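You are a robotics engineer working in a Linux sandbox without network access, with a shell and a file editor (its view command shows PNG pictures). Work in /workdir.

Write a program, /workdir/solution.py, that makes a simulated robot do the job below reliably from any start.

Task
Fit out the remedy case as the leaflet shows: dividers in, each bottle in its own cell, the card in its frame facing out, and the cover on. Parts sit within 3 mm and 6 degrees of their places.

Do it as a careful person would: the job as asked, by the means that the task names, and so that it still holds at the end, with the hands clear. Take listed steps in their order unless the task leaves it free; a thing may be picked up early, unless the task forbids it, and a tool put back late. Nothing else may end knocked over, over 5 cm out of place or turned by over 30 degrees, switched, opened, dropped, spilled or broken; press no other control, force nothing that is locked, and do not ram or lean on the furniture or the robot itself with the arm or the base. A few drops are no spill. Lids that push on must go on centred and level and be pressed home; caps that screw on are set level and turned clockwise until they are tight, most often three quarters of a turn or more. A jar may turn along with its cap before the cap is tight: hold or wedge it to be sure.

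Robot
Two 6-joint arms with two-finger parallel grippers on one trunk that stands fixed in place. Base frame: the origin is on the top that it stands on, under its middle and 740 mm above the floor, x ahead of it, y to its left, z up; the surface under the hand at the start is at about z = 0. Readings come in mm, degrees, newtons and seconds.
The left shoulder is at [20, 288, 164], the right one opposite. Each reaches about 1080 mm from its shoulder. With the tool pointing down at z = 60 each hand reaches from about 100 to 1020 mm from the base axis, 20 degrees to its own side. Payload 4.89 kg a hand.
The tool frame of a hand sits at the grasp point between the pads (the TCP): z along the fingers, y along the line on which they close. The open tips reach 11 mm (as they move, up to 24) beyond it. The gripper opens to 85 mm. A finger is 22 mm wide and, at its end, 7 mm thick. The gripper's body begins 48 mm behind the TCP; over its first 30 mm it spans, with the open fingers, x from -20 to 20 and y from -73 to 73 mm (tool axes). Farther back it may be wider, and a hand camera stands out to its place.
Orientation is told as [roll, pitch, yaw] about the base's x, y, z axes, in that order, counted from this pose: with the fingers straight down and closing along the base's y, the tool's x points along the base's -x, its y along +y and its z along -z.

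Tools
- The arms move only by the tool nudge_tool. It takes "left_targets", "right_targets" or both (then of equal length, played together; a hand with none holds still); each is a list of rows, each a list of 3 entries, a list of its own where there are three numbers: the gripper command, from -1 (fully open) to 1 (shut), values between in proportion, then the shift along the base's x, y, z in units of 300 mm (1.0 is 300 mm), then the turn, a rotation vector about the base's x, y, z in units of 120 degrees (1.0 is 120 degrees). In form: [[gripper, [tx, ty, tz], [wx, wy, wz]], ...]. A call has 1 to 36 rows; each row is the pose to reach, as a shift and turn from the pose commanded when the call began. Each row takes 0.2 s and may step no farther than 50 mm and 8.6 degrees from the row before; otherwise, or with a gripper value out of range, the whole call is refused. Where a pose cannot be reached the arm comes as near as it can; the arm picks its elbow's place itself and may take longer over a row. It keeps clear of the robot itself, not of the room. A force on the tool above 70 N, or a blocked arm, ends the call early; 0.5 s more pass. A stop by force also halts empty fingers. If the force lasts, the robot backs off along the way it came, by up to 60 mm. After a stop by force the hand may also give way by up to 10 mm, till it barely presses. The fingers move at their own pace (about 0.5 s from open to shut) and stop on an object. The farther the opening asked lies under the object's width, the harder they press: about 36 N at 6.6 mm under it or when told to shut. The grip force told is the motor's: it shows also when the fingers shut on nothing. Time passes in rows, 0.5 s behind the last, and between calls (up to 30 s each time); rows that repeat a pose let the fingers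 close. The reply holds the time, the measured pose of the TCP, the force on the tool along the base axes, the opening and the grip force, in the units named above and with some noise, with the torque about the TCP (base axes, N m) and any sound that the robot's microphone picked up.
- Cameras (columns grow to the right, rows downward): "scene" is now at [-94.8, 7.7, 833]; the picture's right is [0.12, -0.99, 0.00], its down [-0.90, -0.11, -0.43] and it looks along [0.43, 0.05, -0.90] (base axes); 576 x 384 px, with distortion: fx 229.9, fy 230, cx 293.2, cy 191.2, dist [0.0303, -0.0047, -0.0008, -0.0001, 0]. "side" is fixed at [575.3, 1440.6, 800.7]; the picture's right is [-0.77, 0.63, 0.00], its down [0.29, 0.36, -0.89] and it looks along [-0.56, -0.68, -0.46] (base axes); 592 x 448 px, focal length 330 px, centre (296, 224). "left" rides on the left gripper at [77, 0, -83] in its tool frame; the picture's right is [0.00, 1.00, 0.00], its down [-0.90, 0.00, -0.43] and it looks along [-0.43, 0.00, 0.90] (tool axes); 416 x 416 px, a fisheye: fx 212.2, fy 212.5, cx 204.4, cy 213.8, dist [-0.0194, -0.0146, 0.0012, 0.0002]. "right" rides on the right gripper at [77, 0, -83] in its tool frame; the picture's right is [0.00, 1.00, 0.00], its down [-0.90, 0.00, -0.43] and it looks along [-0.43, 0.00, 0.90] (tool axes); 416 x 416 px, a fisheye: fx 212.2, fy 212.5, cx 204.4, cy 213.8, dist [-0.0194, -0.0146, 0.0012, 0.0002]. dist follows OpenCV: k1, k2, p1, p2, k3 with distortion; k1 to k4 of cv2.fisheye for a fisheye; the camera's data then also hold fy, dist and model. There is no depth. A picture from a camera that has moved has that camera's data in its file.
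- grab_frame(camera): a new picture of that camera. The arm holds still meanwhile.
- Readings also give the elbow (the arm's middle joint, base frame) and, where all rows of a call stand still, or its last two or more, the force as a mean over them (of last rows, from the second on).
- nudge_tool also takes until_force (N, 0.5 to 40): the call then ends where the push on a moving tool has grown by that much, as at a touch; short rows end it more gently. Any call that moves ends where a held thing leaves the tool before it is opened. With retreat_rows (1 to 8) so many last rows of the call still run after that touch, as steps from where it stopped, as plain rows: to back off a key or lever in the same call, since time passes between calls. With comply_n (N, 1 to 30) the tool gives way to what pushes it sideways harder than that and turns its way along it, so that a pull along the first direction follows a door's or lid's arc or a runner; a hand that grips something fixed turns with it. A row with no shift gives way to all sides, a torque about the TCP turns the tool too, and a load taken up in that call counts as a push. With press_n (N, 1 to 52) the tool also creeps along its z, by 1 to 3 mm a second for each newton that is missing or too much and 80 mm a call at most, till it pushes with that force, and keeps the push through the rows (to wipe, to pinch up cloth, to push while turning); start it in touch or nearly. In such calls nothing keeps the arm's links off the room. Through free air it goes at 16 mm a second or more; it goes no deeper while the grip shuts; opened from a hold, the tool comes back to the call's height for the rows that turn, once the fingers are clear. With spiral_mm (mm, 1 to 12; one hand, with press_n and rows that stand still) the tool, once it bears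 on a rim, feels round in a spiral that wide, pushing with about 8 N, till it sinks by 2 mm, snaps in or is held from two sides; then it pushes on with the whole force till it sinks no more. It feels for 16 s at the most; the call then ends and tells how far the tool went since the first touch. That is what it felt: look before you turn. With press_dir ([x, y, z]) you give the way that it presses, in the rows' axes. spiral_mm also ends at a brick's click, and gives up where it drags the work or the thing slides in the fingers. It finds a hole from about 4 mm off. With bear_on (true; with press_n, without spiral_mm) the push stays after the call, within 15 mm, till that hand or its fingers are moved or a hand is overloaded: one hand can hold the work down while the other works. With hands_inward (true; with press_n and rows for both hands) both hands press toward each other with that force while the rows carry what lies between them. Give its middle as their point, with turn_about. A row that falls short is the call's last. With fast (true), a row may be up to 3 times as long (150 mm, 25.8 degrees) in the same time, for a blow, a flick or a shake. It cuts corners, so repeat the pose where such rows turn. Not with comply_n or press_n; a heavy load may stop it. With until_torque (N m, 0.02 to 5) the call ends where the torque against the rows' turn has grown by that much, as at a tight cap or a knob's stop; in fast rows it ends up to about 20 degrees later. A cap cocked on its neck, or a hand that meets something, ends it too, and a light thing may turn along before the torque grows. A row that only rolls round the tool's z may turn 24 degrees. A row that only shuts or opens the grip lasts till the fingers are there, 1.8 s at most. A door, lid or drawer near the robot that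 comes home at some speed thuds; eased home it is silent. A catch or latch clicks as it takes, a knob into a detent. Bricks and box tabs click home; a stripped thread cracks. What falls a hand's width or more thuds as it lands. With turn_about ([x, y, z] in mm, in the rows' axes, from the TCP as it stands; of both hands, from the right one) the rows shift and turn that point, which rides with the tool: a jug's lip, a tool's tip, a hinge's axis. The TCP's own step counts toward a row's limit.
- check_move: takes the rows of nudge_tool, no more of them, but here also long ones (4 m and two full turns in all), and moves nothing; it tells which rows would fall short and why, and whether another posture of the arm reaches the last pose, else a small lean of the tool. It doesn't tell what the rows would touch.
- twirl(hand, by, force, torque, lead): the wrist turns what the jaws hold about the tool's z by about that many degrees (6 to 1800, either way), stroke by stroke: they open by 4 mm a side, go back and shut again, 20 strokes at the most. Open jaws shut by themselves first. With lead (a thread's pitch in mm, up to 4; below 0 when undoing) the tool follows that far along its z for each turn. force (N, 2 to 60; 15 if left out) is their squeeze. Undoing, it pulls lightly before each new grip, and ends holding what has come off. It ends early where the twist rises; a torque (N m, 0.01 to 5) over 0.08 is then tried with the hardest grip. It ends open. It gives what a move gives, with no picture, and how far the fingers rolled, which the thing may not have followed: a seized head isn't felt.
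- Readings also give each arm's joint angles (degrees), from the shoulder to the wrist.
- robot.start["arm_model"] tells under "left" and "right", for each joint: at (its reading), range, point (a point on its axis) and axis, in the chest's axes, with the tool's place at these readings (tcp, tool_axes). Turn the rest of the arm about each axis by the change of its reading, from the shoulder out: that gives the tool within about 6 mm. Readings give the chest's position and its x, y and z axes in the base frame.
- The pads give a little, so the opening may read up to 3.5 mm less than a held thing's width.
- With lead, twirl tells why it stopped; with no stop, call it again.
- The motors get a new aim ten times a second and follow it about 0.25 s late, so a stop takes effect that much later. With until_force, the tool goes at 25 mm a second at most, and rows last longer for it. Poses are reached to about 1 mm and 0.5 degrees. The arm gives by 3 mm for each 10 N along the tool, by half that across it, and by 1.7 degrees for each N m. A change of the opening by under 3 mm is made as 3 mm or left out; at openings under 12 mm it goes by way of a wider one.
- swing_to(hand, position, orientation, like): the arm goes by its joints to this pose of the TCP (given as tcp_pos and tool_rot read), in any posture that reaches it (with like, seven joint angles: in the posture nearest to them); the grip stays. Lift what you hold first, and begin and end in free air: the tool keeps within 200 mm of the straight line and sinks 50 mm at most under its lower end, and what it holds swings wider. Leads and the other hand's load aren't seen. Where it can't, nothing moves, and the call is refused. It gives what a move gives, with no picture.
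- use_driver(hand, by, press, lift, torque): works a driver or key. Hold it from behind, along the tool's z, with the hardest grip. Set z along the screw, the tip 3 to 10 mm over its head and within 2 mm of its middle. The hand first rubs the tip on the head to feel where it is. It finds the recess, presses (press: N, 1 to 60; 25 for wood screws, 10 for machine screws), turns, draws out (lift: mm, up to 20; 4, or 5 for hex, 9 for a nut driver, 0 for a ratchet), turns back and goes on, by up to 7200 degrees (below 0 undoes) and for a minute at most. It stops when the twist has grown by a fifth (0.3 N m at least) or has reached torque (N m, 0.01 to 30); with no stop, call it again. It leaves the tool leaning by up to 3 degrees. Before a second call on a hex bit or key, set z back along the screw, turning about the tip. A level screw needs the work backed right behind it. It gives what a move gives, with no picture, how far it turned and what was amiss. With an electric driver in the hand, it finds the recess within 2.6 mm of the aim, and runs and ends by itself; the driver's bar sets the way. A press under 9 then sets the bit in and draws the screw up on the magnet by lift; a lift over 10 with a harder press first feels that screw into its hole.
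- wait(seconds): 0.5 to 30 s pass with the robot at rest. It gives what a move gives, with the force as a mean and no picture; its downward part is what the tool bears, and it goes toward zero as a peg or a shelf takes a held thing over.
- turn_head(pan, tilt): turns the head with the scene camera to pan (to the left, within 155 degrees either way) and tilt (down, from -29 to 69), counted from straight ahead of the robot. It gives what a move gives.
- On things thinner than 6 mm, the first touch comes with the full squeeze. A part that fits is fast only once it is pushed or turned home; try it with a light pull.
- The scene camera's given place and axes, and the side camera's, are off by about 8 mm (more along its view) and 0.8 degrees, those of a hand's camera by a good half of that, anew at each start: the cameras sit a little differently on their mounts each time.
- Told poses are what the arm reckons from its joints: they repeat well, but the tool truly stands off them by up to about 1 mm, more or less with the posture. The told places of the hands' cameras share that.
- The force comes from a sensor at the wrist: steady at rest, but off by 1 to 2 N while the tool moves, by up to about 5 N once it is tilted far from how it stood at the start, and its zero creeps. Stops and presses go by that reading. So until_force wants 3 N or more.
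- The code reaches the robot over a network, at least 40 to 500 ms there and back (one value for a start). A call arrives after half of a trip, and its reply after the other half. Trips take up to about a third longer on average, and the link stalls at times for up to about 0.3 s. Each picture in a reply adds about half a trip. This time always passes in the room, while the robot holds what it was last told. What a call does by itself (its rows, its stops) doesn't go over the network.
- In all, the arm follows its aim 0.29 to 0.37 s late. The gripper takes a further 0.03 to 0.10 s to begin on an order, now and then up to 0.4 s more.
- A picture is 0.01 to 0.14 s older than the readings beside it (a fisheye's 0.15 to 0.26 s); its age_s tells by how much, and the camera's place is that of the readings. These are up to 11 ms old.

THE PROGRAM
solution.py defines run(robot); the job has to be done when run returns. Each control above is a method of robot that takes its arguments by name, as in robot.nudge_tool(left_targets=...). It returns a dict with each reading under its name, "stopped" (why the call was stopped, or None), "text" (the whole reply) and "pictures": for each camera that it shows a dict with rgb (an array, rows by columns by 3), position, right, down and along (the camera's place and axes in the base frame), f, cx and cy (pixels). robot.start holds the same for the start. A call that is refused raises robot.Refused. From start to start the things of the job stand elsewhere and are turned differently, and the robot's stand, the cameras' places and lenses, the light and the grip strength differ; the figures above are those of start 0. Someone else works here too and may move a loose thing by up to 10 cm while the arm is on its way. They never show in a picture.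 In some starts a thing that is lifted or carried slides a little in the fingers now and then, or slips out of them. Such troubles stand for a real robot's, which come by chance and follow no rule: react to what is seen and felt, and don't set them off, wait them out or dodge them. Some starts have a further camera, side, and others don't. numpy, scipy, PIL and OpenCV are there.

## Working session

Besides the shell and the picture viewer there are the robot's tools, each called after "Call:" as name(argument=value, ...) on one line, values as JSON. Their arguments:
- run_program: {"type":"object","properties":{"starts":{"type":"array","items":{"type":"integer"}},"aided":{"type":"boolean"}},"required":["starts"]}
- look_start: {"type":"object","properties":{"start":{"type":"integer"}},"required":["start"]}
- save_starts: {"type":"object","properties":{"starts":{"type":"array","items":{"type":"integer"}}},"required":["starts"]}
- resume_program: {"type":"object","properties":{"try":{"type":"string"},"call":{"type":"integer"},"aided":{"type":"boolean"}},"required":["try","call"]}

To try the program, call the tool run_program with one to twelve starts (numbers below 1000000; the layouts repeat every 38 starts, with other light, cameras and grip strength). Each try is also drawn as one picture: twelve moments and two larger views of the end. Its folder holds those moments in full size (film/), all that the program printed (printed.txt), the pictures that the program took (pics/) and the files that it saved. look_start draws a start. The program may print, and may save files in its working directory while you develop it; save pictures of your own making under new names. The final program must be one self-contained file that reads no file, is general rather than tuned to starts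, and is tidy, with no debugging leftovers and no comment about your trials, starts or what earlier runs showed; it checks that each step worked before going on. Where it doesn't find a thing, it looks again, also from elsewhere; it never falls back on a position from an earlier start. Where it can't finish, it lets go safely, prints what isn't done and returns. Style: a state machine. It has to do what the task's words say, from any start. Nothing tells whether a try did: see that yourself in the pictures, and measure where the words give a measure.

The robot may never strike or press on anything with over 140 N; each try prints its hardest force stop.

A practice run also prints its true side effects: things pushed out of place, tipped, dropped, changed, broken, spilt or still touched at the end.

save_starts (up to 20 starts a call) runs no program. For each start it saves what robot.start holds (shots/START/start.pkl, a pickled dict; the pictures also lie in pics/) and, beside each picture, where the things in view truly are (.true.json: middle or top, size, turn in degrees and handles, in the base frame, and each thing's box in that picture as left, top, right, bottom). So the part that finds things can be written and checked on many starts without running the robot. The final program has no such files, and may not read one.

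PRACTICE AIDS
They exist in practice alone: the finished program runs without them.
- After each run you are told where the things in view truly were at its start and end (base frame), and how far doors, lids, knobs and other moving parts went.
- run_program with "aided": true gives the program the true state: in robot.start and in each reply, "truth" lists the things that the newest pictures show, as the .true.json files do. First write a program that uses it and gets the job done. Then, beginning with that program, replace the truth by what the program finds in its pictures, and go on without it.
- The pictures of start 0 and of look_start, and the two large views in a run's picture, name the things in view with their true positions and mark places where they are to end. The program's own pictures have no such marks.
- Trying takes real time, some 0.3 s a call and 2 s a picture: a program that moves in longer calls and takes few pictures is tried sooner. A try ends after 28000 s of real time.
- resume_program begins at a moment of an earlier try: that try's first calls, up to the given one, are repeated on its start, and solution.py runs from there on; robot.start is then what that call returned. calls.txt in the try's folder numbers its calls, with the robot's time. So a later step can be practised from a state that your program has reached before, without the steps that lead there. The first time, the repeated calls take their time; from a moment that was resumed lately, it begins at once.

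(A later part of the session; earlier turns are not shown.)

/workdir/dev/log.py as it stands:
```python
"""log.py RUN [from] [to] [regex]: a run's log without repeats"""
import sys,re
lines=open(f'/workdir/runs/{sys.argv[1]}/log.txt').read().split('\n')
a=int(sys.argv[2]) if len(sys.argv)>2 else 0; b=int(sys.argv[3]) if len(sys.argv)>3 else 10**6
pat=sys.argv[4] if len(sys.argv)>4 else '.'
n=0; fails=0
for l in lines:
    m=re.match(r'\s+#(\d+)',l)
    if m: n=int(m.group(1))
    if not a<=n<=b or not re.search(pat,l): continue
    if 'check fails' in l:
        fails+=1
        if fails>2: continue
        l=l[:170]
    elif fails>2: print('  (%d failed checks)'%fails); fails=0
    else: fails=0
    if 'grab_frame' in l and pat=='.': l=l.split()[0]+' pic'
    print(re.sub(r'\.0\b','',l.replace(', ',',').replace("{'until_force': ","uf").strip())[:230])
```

```bash
cd /workdir; ls runs | tail -15; python3 dev/log.py 036_start95 60 260 | cut -c1-230 | head -220
```

```text
035_start85
035_start86
035_start87
036_start88
036_start89
036_start90
036_start91
036_start92
036_start93
036_start94
036_start95
036_start96
036_start97
036_start98
036_start99
#60 pic
held long divider [3.8,-0.1,-22] tilt 0
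fit see_case q 0.90 n 366 at [281.6,96.4,0,0,0,-89.7] moved [-0.4,1.7,0,0,0,0]
INSERT long divider 1
#62 117s l rows 4  pos [346.8,105,99.5] rot [-0.1,30.8,90.7] F [0.8,-0.4,1.2] T [0.13,0.1,-0.03] w 4
#63 122s l rows 19 uf14} pos [347.7,105.6,78] rot [-0.1,31.7,90.7] F [-1.3,-1.1,14.7] T [-0.09,0.25,-0.07] w 4
#64 124s l rows 6  pos [303.1,105.8,89.3] rot [-0.1,31.6,90.7] F [1,-0.3,0.4] T [0.07,0.12,-0.05] w 4
#65 pic
held long divider [0.9,0.2,-16.3] tilt 0
fit see_hold q 0.79 n 90 at [303.9,96.3,53.3,-0,0.1,-90] moved [0.5,0.1,-0,0,0,-0.2]
fit see_hold q 0.79 n 90 at [303.9,96.3,53.3,-0,0.1,-90] moved [0.5,0.1,0,0,0,-0.2]
fit see_case q 0.90 n 386 at [281.6,96.6,0,0,0,-89.7] moved [-0.2,-0,0,0,0,-0]
#66 126s l rows 2  pos [303,107.1,89.4] rot [0.1,30.2,91.3] F [0.8,-0.7,0.6] T [0.14,0.11,-0.03] w 4
#67 134s l rows 36 uf8} pos [302.7,106.8,75.9] rot [-0.2,29.8,91.2] F [0.7,-0.5,1] T [0.12,0.07,-0.02] w 4
#68 139s l rows 22 uf8} pos [303,103.9,70.8] rot [-0.1,31.5,91] F [0.8,-0.5,1.3] T [0.17,0.12,-0.03] w 4
#69 140s l rows 2  pos [303,103.9,70.8] rot [-0.1,31.5,91] F [0.9,-0.4,0.9] T [0.13,0.13,-0.03] w 4
#70 146s l rows 26 uf14} pos [302.7,104.4,38.1] rot [-0.1,31.6,91] F [0.8,-0.7,1.6] T [0.18,0.12,-0.03] w 4
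RELEASE long divider 1
#71 147s l rows 3  pos [302.7,104.4,38] rot [-0.1,31.5,91] F [0.4,-0.7,1.3] T [0.17,0.05,0] w 16.8
#72 149s l rows 6  pos [302.2,103.7,160] rot [-0.1,31.5,91] F [1.3,-0.1,-0.5] T [-0.04,0.15,-0.09] w 16.8
CHECK long divider 1
#73 pic
fit see_case q 0.89 n 357 at [282.9,96,0,0,0,-89.8] moved [-1.4,1.3,0,0,0,-0.1]
fit offset_in_case q 0.91 n 103 at [304.5,95.8,8,0,0,-89.8] moved [0.2,-0.4,0,0,0,0]
CHOOSE
APPROACH long divider 2
#75 154s l rows 11  pos [343.3,375.7,160.5] rot [-0.1,24.2,108.6] F [0.7,-0.5,0.1] T [0.08,0.1,-0.03] w 16.8
#76 155s l rows 3  pos [343.3,375.7,160.4] rot [-0.1,24.2,108.6] F [0.7,-0.4,0.2] T [0.06,0.09,-0.03] w 20.8
#77 pic
fit see_rack q 0.96 n 334 at [313.3,357.2,0,0,0,-71.9] moved [1.2,2,0,0,0,-0.3]
fit fit_in_slot q 0.98 n 106 at [348.1,368.4,6,0.4,0,-71.9] moved [0.2,0.5,0,0.4,0,-0]
fit fit_in_slot q 0.95 n 60 at [312.9,357.5,6,-0.7,-0,-72] moved [-0.4,-0.4,0,-0.7,-0,-0.1]
fit fit_in_slot q 0.92 n 101 at [278.2,346,6,-1,0,-71.6] moved [-0.3,-0.9,0,-1,0,0.3]
fit fit_in_slot q 0.93 n 105 at [243.8,335.1,6,-1.7,0,-71.8] moved [-0.5,-1,0,-1.7,0,0.1]
fit fit_in_slot q 0.78 n 46 at [210.1,323.5,6,0.3,-0,-71.7] moved [-0,-0.6,0,0.3,-0,0.2]
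fit fit_in_slot q 0.79 n 47 at [210.1,323.5,6,0.3,-0,-71.7] moved [-0,-0.6,0,0.3,-0,0.2]
fit fit_in_slot q 0.79 n 47 at [209.9,323.4,6.1,-0.4,0,-71.6] moved [-0,-0.9,-0,7.6,-0,0.3]
fit fit_in_slot q 0.77 n 49 at [210.4,323.6,6,1.1,-0,-71.8] moved [-0.1,-0.3,0,-6.9,0,0.1]
fit fit_in_slot q 0.98 n 106 at [348.1,368.4,6,0.4,0,-71.9] moved [0.2,0.5,0,0.4,0,-0]
GRASP long divider 2
#78 157s l rows 5  pos [346,375,72] rot [0,24.3,108] F [0.7,-0.7,1.2] T [0.16,0.13,-0.02] w 20.8
#79 159s l rows 7 uf6} pos [346.2,375,43.3] rot [-0.1,24.2,108] F [1,-0.8,1.2] T [0.17,0.17,-0.03] w 20.8
#80 161s l rows 3  pos [346.1,374.9,43.5] rot [-0.1,24.2,108.1] F [0.9,-0.8,1.5] T [0.1,0.2,-0.03] w 4
#81 pic
held long divider [3.2,0.1,-22.2] tilt 0
fit see_hold q 0.77 n 96 at [348.8,368.9,6,0.1,-0.2,-72.3] moved [-0.5,0.6,0,0,0,-0.4]
CARRY long divider 2
#82 164s l rows 10  pos [345.7,375,167.4] rot [-0.1,24.2,108.1] F [0.9,-0.8,0.6] T [0.13,0.13,-0.05] w 4
#84 171s l rows 30  pos [262.2,75.4,167.5] rot [0.2,24.1,-89.2] F [-1.2,0.8,0.2] T [-0.09,-0.13,-0.05] w 4
#85 pic
held long divider [3.7,-0.2,-21.9] tilt 0
fit see_case q 0.92 n 503 at [279.6,94.9,0,0,0,-89.7] moved [1.1,-3.3,0,0,0,0]
INSERT long divider 2
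#87 173s l rows 4  pos [214.2,88.4,99.7] rot [0.2,24,-89.2] F [-1.2,-0.4,0] T [0.05,-0.14,-0.04] w 4
#88 177s l rows 19 uf14} pos [214.5,88.3,83.1] rot [-0.2,23.9,-89.4] F [-1,0.5,-0.1] T [-0.05,-0.13,-0.03] w 4 STOP stopped in row 16 (left hand): the force on the tool changed by as much as was asked; the commanded pose now lies 
#89 179s l rows 6  pos [258.4,88.5,89.1] rot [-0.2,23.9,-89.4] F [-1.3,-0.2,-0.3] T [0.04,-0.17,-0.06] w 4
#90 pic
held long divider [1,-0.3,-18.3] tilt 0
fit see_hold q 0.81 n 93 at [257.4,94,52.6,0,0,89.9] moved [-0.9,0.1,-0,0,0,-0.3]
fit see_hold q 0.81 n 94 at [257.4,93.9,52.6,0,0,89.9] moved [-1,0.1,-0,0,0,-0.3]
fit see_case q 0.87 n 493 at [279.8,94.8,0,0,0,-89.7] moved [0.1,0.2,0,0,0,-0]
#91 180s l rows 2  pos [258.3,88.7,89.2] rot [0,22.5,-88.8] F [-2.2,0.2,-0.4] T [-0.02,-0.28,-0.09] w 4
#92 188s l rows 36 uf8} pos [258.9,88.4,76.1] rot [0.1,21.8,-89.1] F [-1.1,0.2,0.1] T [-0.02,-0.12,-0.02] w 4
#93 194s l rows 22 uf8} pos [259.4,91.2,72.2] rot [0,24.1,-89.2] F [-0.2,-2.2,0.9] T [0.02,-0.1,-0.06] w 4
#94 195s l rows 2  pos [259.3,91.4,73] rot [0,24.1,-89.1] F [-1.2,0.1,-0.1] T [0,-0.16,-0.05] w 4
#95 198s l rows 26 uf14} pos [258.8,90.7,59.5] rot [-0.2,24.1,-89.3] F [-0.8,-0.3,-0.4] T [0.01,-0.15,-0.06] w 4 STOP stopped in row 14 (left hand): the force on the tool changed by as much as was asked; the commanded pose now lie
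#96 199s l rows 2  pos [259.3,91.1,60.8] rot [-0.1,23.4,-88.8] F [-1.2,-1.8,1] T [-0.02,-0.09,-0.07] w 4
#97 207s l rows 36 uf14} pos [259.1,91.5,46.6] rot [-0.4,24,-89] F [-2.9,1.9,12.9] T [0.14,-0.19,-0.06] w 4
#98 209s l rows 6 uf14} pos [259.2,91,43.3] rot [-0.4,24,-89.1] F [-2.6,1.4,12.8] T [0.21,-0.12,-0.04] w 4
RELEASE long divider 2
#99 211s l rows 3  pos [259.2,91,43.4] rot [-0.4,24.1,-89.1] F [-1,0,0.3] T [0,-0.11,-0.02] w 16.8
#100 213s l rows 6  pos [258.4,91.5,160.9] rot [-0.3,23.9,-89.1] F [-1.1,0.3,-0.4] T [-0.01,-0.14,-0.05] w 16.8
CHECK long divider 2
#101 pic
fit see_case q 0.89 n 465 at [278.8,98.2,0,0,0,-89.8] moved [-1.3,-1,0,0,0,-0.1]
fit offset_in_case q 0.88 n 104 at [257.1,97.9,8,0,0,-89.8] moved [0.2,0.4,0,0,0,-0]
CHOOSE
APPROACH short divider 1
#103 217s l rows 10  pos [315.8,350.8,160.7] rot [0.1,23.8,-71.9] F [-0.9,-0.4,-0.2] T [0.07,-0.11,-0.03] w 16.8
#104 219s l rows 3  pos [315.8,350.8,160.7] rot [0.1,23.8,-71.9] F [-1.1,-0.2,0] T [0.04,-0.13,-0.04] w 20.8
#105 pic
fit see_rack q 0.97 n 229 at [312.3,356.6,0,0,0,-71.7] moved [0.3,-1.2,0,0,0,0.1]
fit fit_in_slot q 1.00 n 72 at [312.4,356.5,6,-0.2,-0,-71.8] moved [0.1,0.1,0,-0.2,-0,-0]
fit fit_in_slot q 0.95 n 64 at [277.6,345.1,6,-0.9,0,-71.6] moved [0.1,-0.5,0,-0.9,0,0.1]
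fit fit_in_slot q 0.93 n 100 at [242.9,333.9,6,-1.6,-0,-71.9] moved [-0.2,-1,0,-1.6,-0,-0.1]
fit fit_in_slot q 0.77 n 48 at [209.2,322.7,6,-0.1,-0,-71.8] moved [-0.1,-0.5,0,-0.1,-0,-0.1]
fit fit_in_slot q 0.77 n 48 at [209.2,322.7,6,-0.1,-0,-71.8] moved [-0.1,-0.5,0,-0.1,-0,-0.1]
fit fit_in_slot q 0.77 n 48 at [209,322.7,6.1,-0.6,-0,-71.9] moved [-0.1,-0.7,0,7.4,0,-0.1]
fit fit_in_slot q 0.77 n 47 at [209.5,322.8,6,0.5,0,-71.8] moved [-0.1,-0.2,0,-7.5,-0,-0.1]
fit fit_in_slot q 1.00 n 72 at [312.4,356.5,6,-0.2,-0,-71.8] moved [0.1,0.1,0,-0.2,-0,-0]
GRASP short divider 1
#106 221s l rows 5  pos [314.3,350.4,72.7] rot [0,23.9,-71.9] F [-1.3,0.4,0.7] T [-0.07,-0.18,-0.01] w 20.8
#107 223s l rows 7 uf6} pos [314.4,350.2,43.8] rot [0,23.9,-71.4] F [-1.2,0.9,0.2] T [-0.1,-0.15,-0.02] w 20.8
#108 224s l rows 3  pos [314.3,350.1,43.7] rot [0,23.9,-71.5] F [-1.1,0.2,0.9] T [-0.09,-0.06,0] w 4
#109 pic
held short divider [2.1,0,-22.8] tilt 1
fit see_hold q 0.93 n 68 at [311.6,356.1,6,0,-0.1,-72] moved [0.3,-0.6,-0,0,0,-0.5]
CARRY short divider 1
#110 227s l rows 10  pos [314.4,350.1,167.7] rot [0,23.9,-71.5] F [-1.2,0.2,-0.6] T [0.02,-0.11,-0.04] w 4
#112 231s l rows 13  pos [299.3,99.2,167.4] rot [-0.1,24,0.9] F [-0.7,0.5,0.2] T [-0.05,-0.09,0.06] w 4
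#113 pic
held short divider [2,-0,-22.5] tilt 0
fit see_case q 0.90 n 592 at [280.7,96.9,0,0,0,-89.9] moved [1.3,1.9,0,0,0,-0]
INSERT short divider 1
#115 233s l rows 5  pos [287.8,9.9,99.9] rot [-0.1,24,0.8] F [-0.9,0.6,0.3] T [-0.07,-0.1,0.09] w 4
#116 237s l rows 19 uf14} pos [288.3,9.6,82.3] rot [-0.1,24,0.9] F [-0.5,0.7,0.4] T [-0.08,-0.06,0.09] w 4 STOP stopped in row 17 (left hand): the force on the tool changed by as much as was asked; the commanded pose now lies on t
#117 240s l rows 8  pos [286.1,97.8,89.5] rot [-0.1,24,0.4] F [-0.7,0.4,0.8] T [-0.04,-0.12,0.07] w 4
#118 pic
held short divider [0.6,0.3,-18.9] tilt 0
fit see_hold q 0.91 n 68 at [278,96.9,52.8,-0,0,-0.4] moved [-1.5,-0.2,-0,0,0,-0.3]
fit see_hold q 0.91 n 68 at [278,96.9,52.8,-0,0,-0.4] moved [-1.5,-0.2,-0,0,0,-0.3]
fit see_case q 0.74 n 573 at [280.7,97.3,0,0,0,-89.8] moved [-0.4,0,0,0,0,0.1]
#119 241s l rows 2  pos [289.7,98.6,89.6] rot [0.1,26,1] F [-0.8,0.4,0.5] T [-0.04,-0.11,0.09] w 4
#120 249s l rows 36 uf8} pos [289.4,98,77.2] rot [0,27.1,1.3] F [-1.4,1.4,5.8] T [-0.05,0.07,0.16] w 4
#121 254s l rows 22 uf8} pos [290.7,98,73.1] rot [0,24.3,1.1] F [-1.9,1.6,4.4] T [-0.08,0.04,0.11] w 4
CARRY short divider 1
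#122 257s l rows 8  pos [290.7,97.8,166.8] rot [0,24.1,1.1] F [-0.4,0.5,0.2] T [-0.06,-0.04,0.08] w 4
#124 258s l rows 4  pos [302.1,98.8,166.7] rot [0,24.1,1.1] F [-1.2,0.1,0.4] T [-0.02,-0.15,0.05] w 4
#125 pic
held short divider [0.8,0.3,-19.1] tilt 1
fit see_case q 0.92 n 639 at [282.4,96.4,0,0,0,-89.9] moved [0.8,1.7,0,0,0,-0.1]
INSERT short divider 1
#127 261s l rows 5  pos [290.4,9.8,98.8] rot [-0.2,24.1,0.7] F [-0.9,0.8,0.4] T [-0.1,-0.11,0.12] w 4
#128 265s l rows 19 uf14} pos [291,9.3,81.2] rot [-0.2,24,0.7] F [-0.2,0.5,0.2] T [-0.06,-0.02,0.07] w 4 STOP stopped in row 18 (left hand): the force on the tool changed by as much as was asked; the commanded pose now lies on the
#129 267s l rows 8  pos [290.6,97.7,86] rot [-0.2,24.1,0.7] F [-0.5,0.6,-0.6] T [-0.07,-0.01,0.09] w 4
#130 pic
held short divider [-0.4,-0.5,-17.7] tilt 0
fit see_hold q 0.87 n 66 at [282.6,96.6,52.8,-0,0.1,-0] moved [0.2,-0.1,0,0,0,0]
fit see_hold q 0.87 n 66 at [282.6,96.6,52.8,-0,0.1,-0] moved [0.2,-0.1,0,0,0,0]
fit see_case q 0.77 n 601 at [282.4,96.9,0,0,0,-89.9] moved [-0.5,0.1,0,0,0,0]
#131 269s l rows 2  pos [290.6,98.2,86.2] rot [-0.1,21.8,1.1] F [-0.9,0.3,0.9] T [-0.04,-0.15,0.06] w 4
#132 277s l rows 36 uf8} pos [290.5,98.4,75.2] rot [-0.4,21.7,1.2] F [-1.3,-0.3,5.6] T [-0.05,-0.03,0.12] w 4
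#133 280s l rows 22 uf8} pos [288.3,97.9,73.8] rot [0.4,21.9,1.1] F [-0.9,-0.1,1.9] T [0.02,-0.15,0.09] w 4 STOP stopped in row 11 (left hand): the force on the tool changed by as much as was asked; the commanded pose now lies on 
CARRY short divider 1
#134 282s l rows 7  pos [288.3,98,163.1] rot [0.2,21.9,1] F [-1,0.9,0.5] T [-0.11,-0.13,0.08] w 4
SET_ASIDE short divider 1
#135 283s l rows 4  pos [288.4,98,203.2] rot [0.2,21.9,1] F [-0.6,0.9,0] T [-0.1,-0.06,0.08] w 4
#137 287s l rows 13  pos [316,349,203] rot [-0.4,23.9,-71.2] F [-1,-0.6,0] T [0.08,-0.12,-0.03] w 4
#138 288s l rows 2  pos [316,349,203] rot [-0.4,23.9,-71.2] F [-0.9,-0.4,-0.2] T [0.06,-0.1,-0.02] w 4
#139 296s l rows 36 uf4} pos [315.7,349.8,41.6] rot [-0.4,23.9,-71.2] F [-1.5,0.2,0] T [-0.02,-0.18,-0.05] w 4
#140 297s l rows 7 uf4} pos [315.9,350,40] rot [-0.4,23.9,-71.2] F [-1.5,0.3,0.2] T [-0.05,-0.17,-0.05] w 4 STOP stopped in row 4 (left hand): the force on the tool changed by as much as was asked; the commanded pose now lies on t
#141 299s l rows 3  pos [315.8,350,40.2] rot [-0.4,23.9,-71.2] F [-1.2,-0.2,0.2] T [0.02,-0.13,-0.04] w 16.8
#142 301s l rows 6  pos [315.8,349.6,160.2] rot [-0.3,23.8,-71.2] F [-1.2,0.6,-0.3] T [-0.06,-0.13,-0.02] w 16.8
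SEARCH short divider 1
#144 304s l rows 13  pos [329.7,329.7,330.2] rot [0.1,10.1,0] F [-0.2,0.6,0.1] T [-0.06,0,0.03] w 16.8
#145 pic
#147 307s l rows 7  pos [469.8,329.6,300.1] rot [0,0.2,0] F [-0.1,0.1,0.4] T [-0.03,0.01,0] w 16.8
#148 pic
#150 310s l rows 9  pos [469.6,109.8,300.2] rot [0,0.2,0] F [-0.2,0.3,0.6] T [-0.03,0.01,0.01] w 16.8
#151 pic
#153 312s l rows 7  pos [330.2,110.4,330] rot [0.2,9.8,0] F [-0.3,0,0.2] T [0,-0.02,0.03] w 16.8
#154 pic
#156 315s l rows 12  pos [450,285.7,599.4] rot [0,0,0.1] F [0.1,0,0.5] T [0.01,0.03,0] w 16.8
#158 318s r rows 11  pos [329.7,-280,330.1] rot [-0.3,9.9,0] F [0.2,-0.1,-0.3] T [0.04,0.02,0.02] w 85.3
#159 pic
#161 321s r rows 7  pos [469.8,-279.4,300.1] rot [-0.1,-0.1,0] F [-0.7,-0.1,-0.3] T [0,-0.11,0.02] w 85.3
#162 pic
#164 323s r rows 8  pos [470,-80.3,299.7] rot [-0.1,-0.1,0] F [-0.4,-0.8,0.1] T [0.11,-0.08,0.03] w 85.3
#165 pic
#167 326s r rows 7  pos [330.4,-80.2,330.5] rot [0.1,9.9,0] F [-0.4,-0.1,-0.2] T [0.02,-0.07,0.02] w 85.3
#168 pic
fit see_case q 0.61 n 4871 at [280.4,97.8,0,0,0,-89.6] moved [-0.9,-2.1,0,0,0,0.2]
fit see_rack q 0.71 n 1456 at [313.1,358.3,0,0,0,-71.6] moved [-1.4,1.4,0,0,0,0.2]
fit fit_in_slot q 0.69 n 523 at [315,359,6,3.1,-0,-71.3] moved [-0,2,0,3.1,-0,0.2]
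fit fit_in_slot q 0.69 n 521 at [315.1,358.8,6,3.1,-0,-71.3] moved [0.1,2,0,3.1,-0,0.2]
fit fit_in_slot q 0.70 n 529 at [315,358,5.8,2.4,0,-71.3] moved [0.9,1.7,0,10.4,-0,0.2]
fit fit_in_slot q 0.69 n 520 at [315.4,358.7,6.3,3.7,-0,-71.4] moved [0.4,2.3,-0,-4.3,0,0.1]
fit fit_in_slot q 0.70 n 517 at [279.6,347.2,6,1.7,0,-71.7] moved [-0.1,0.7,0,1.7,0,-0.1]
fit fit_in_slot q 0.70 n 507 at [279.7,347,6,1.8,0,-71.7] moved [0.2,0.7,0,1.8,0,-0.1]
fit fit_in_slot q 0.71 n 516 at [279.3,347.2,5.9,1.1,-0,-71.6] moved [-0.1,0.4,-0,9.1,0,-0]
fit fit_in_slot q 0.70 n 508 at [279.9,347.1,6.1,2.1,0,-71.7] moved [0.1,0.9,-0,-5.9,-0,-0.2]
fit fit_in_slot q 0.71 n 506 at [244,335.7,6,-0.5,-0,-71.6] moved [-0.4,-0.8,0,-0.5,-0,-0.1]
fit fit_in_slot q 0.71 n 510 at [244,335.7,6,-0.5,-0,-71.7] moved [-0.4,-0.7,0,-0.5,-0,-0.1]
fit fit_in_slot q 0.70 n 504 at [243.7,335.4,6.2,-1.4,-0,-71.8] moved [-0.2,-1.2,0,6.6,0,-0.2]
fit fit_in_slot q 0.72 n 513 at [244.2,335.7,5.9,0,-0,-71.5] moved [-0.4,-0.5,0,-8,0,0]
fit fit_in_slot q 0.74 n 194 at [211.3,325,6,-0.6,0,-70.9] moved [-0.5,0.9,0,-0.6,0,0.7]
fit fit_in_slot q 0.74 n 196 at [211.3,325.1,6,-0.6,0,-70.9] moved [-0.7,0.8,0,-0.6,0,0.7]
fit fit_in_slot q 0.72 n 196 at [211,324.9,5.9,-1.5,0.1,-70.8] moved [-0.6,0.6,0,6.5,-0,0.8]
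fit fit_in_slot q 0.70 n 198 at [211.9,325.2,6.2,0.9,-0,-71] moved [-0.6,1.6,-0,-7.1,0,0.6]
fit nlargest q 0.71 n 1457 at [313.1,358.3,0,0,0,-71.6] moved [-4,-0.4,0,0,0,0.4]
fit nlargest q 0.58 n 1411 at [309.7,368.7,0,0,0,-71.6] moved [14.3,-1.1,0,0,0,-5.6]
fit nlargest q 0.56 n 1503 at [317.7,344.1,0,0,0,-71.7] moved [-9.7,-0.1,0,0,0,6.3]
fit fit_in_slot q 0.69 n 524 at [315,359,6,3.1,-0,-71.3] moved [-0,2,0,3.1,-0,0.2]
fit fit_in_slot q 0.69 n 523 at [315,358.8,6,3,-0,-71.3] moved [0.1,2,0,3,-0,0.2]
fit fit_in_slot q 0.70 n 534 at [315,358,5.8,2.5,0,-71.3] moved [0.9,1.7,0,10.5,-0,0.2]
fit fit_in_slot q 0.69 n 517 at [315.4,358.7,6.3,3.8,-0,-71.4] moved [0.4,2.3,0,-4.2,0,0.1]
fit fit_in_slot q 0.70 n 517 at [279.6,347.2,6,1.7,0,-71.7] moved [-0.1,0.7,0,1.7,0,-0.1]
fit fit_in_slot q 0.71 n 507 at [279.8,347,6,1.9,0,-71.7] moved [0.2,0.8,0,1.9,0,-0.1]
fit fit_in_slot q 0.71 n 515 at [279.4,347.2,5.9,1.1,-0,-71.6] moved [-0.1,0.4,0,9.1,0,-0.1]
fit fit_in_slot q 0.70 n 508 at [279.9,347.1,6.1,2.1,0,-71.7] moved [0.1,0.9,0,-5.9,-0,-0.2]
fit fit_in_slot q 0.71 n 508 at [244,335.6,6,-0.5,-0,-71.6] moved [-0.4,-0.8,0,-0.5,-0,-0.1]
fit fit_in_slot q 0.72 n 512 at [244,335.7,6,-0.5,-0,-71.7] moved [-0.4,-0.7,0,-0.5,-0,-0.1]
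fit fit_in_slot q 0.70 n 503 at [243.7,335.5,6.2,-1.3,-0,-71.8] moved [-0.3,-1.1,0,6.7,0,-0.2]
fit fit_in_slot q 0.72 n 514 at [244.2,335.8,5.9,0.1,-0,-71.6] moved [-0.4,-0.5,0,-7.9,0,0]
fit fit_in_slot q 0.74 n 194 at [211.3,325,6,-0.6,0,-70.9] moved [-0.6,0.9,0,-0.6,0,0.7]
fit fit_in_slot q 0.74 n 196 at [211.3,325.1,6,-0.6,0,-70.9] moved [-0.7,0.8,0,-0.6,0,0.7]
fit fit_in_slot q 0.72 n 196 at [211,324.9,5.9,-1.4,0.1,-70.8] moved [-0.6,0.6,0,6.6,-0,0.8]
fit fit_in_slot q 0.71 n 200 at [212,325.4,6.2,0.9,-0,-71] moved [-0.8,1.6,0,-7.1,0,0.5]
fit fit_in_slot q 0.64 n 504 at [313.4,364.5,6,3.5,-0,-71.3] moved [5.1,2.2,0,3.5,-0,0.3]
fit fit_in_slot q 0.66 n 516 at [314.9,359.8,6,3.4,-0,-71.4] moved [10,2.2,0,3.4,-0,0.3]
fit fit_in_slot q 0.68 n 522 at [314.5,359.6,5.8,2.5,0,-71.3] moved [10.1,1.7,0,10.5,-0,0.3]
fit fit_in_slot q 0.67 n 513 at [314.8,360,6.3,3.4,-0,-71.4] moved [9.8,2.1,-0,-4.6,0,0.3]
fit fit_in_slot q 0.62 n 495 at [277.1,355.2,6,1.9,0,-71.7] moved [2.5,0.9,0,1.9,0,-0.1]
fit fit_in_slot q 0.69 n 512 at [279.4,347.7,6,1.6,0,-71.7] moved [10.4,0.7,0,1.6,0,-0]
fit fit_in_slot q 0.73 n 513 at [279.1,347.6,6,0.8,0,-71.6] moved [10.4,0.3,0,8.8,-0,0.1]
fit fit_in_slot q 0.64 n 496 at [278.1,352.7,6.1,2.3,0,-71.7] moved [5.2,1,-0,-5.7,-0,-0.1]
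fit fit_in_slot q 0.63 n 490 at [239.6,346.6,6,-2,-0,-72] moved [-1.1,-1.4,0,-2,-0,-0.3]
fit fit_in_slot q 0.70 n 503 at [243.6,336.1,6,-1,-0,-71.8] moved [10.1,-0.9,0,-1,-0,-0.1]
fit fit_in_slot q 0.70 n 498 at [243.3,336.3,6.2,-1.5,-0,-71.8] moved [9.8,-1.2,0,6.5,0,-0.2]
fit fit_in_slot q 0.70 n 494 at [243.7,336.4,5.9,-0.5,0,-71.8] moved [9.9,-0.7,0,-8.5,-0,-0.1]
fit fit_in_slot q 0.60 n 188 at [209.8,331.9,6,0.3,-0,-70.8] moved [3.4,1.6,0,0.3,-0,0.8]
fit fit_in_slot q 0.70 n 200 at [210.6,327.6,6,-0.7,0,-71.1] moved [7.8,1,0,-0.7,0,0.5]
fit fit_in_slot q 0.68 n 192 at [210.1,327.6,5.9,-1.6,0.1,-70.8] moved [7.6,0.6,0,6.4,-0,0.9]
fit fit_in_slot q 0.61 n 194 at [210.4,330.8,6.3,1.3,-0,-71.2] moved [4.6,1.9,-0,-6.7,0,0.4]
fit fit_in_slot q 0.61 n 528 at [319.3,346.8,6,3.5,-0,-71.5] moved [-2,2.4,0,3.5,-0,0.2]
fit fit_in_slot q 0.57 n 530 at [318.9,347.4,6,3.4,-0,-71.6] moved [-2.8,2.3,0,3.4,-0,0.1]
fit fit_in_slot q 0.63 n 532 at [318.6,346.1,5.8,1.7,0,-71.5] moved [-1.6,1.5,0,9.7,-0,0.2]
fit fit_in_slot q 0.59 n 530 at [319.6,346.4,6.4,4,-0,-71.6] moved [-1.6,2.6,0,-4,0,0.1]
fit fit_in_slot q 0.58 n 530 at [284,334.2,6,2.2,0,-71.9] moved [-1.2,1,0,2.2,0,-0.2]
fit fit_in_slot q 0.60 n 526 at [283.7,334.5,6,1.8,0,-72] moved [-1.6,0.8,0,1.8,0,-0.3]
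```

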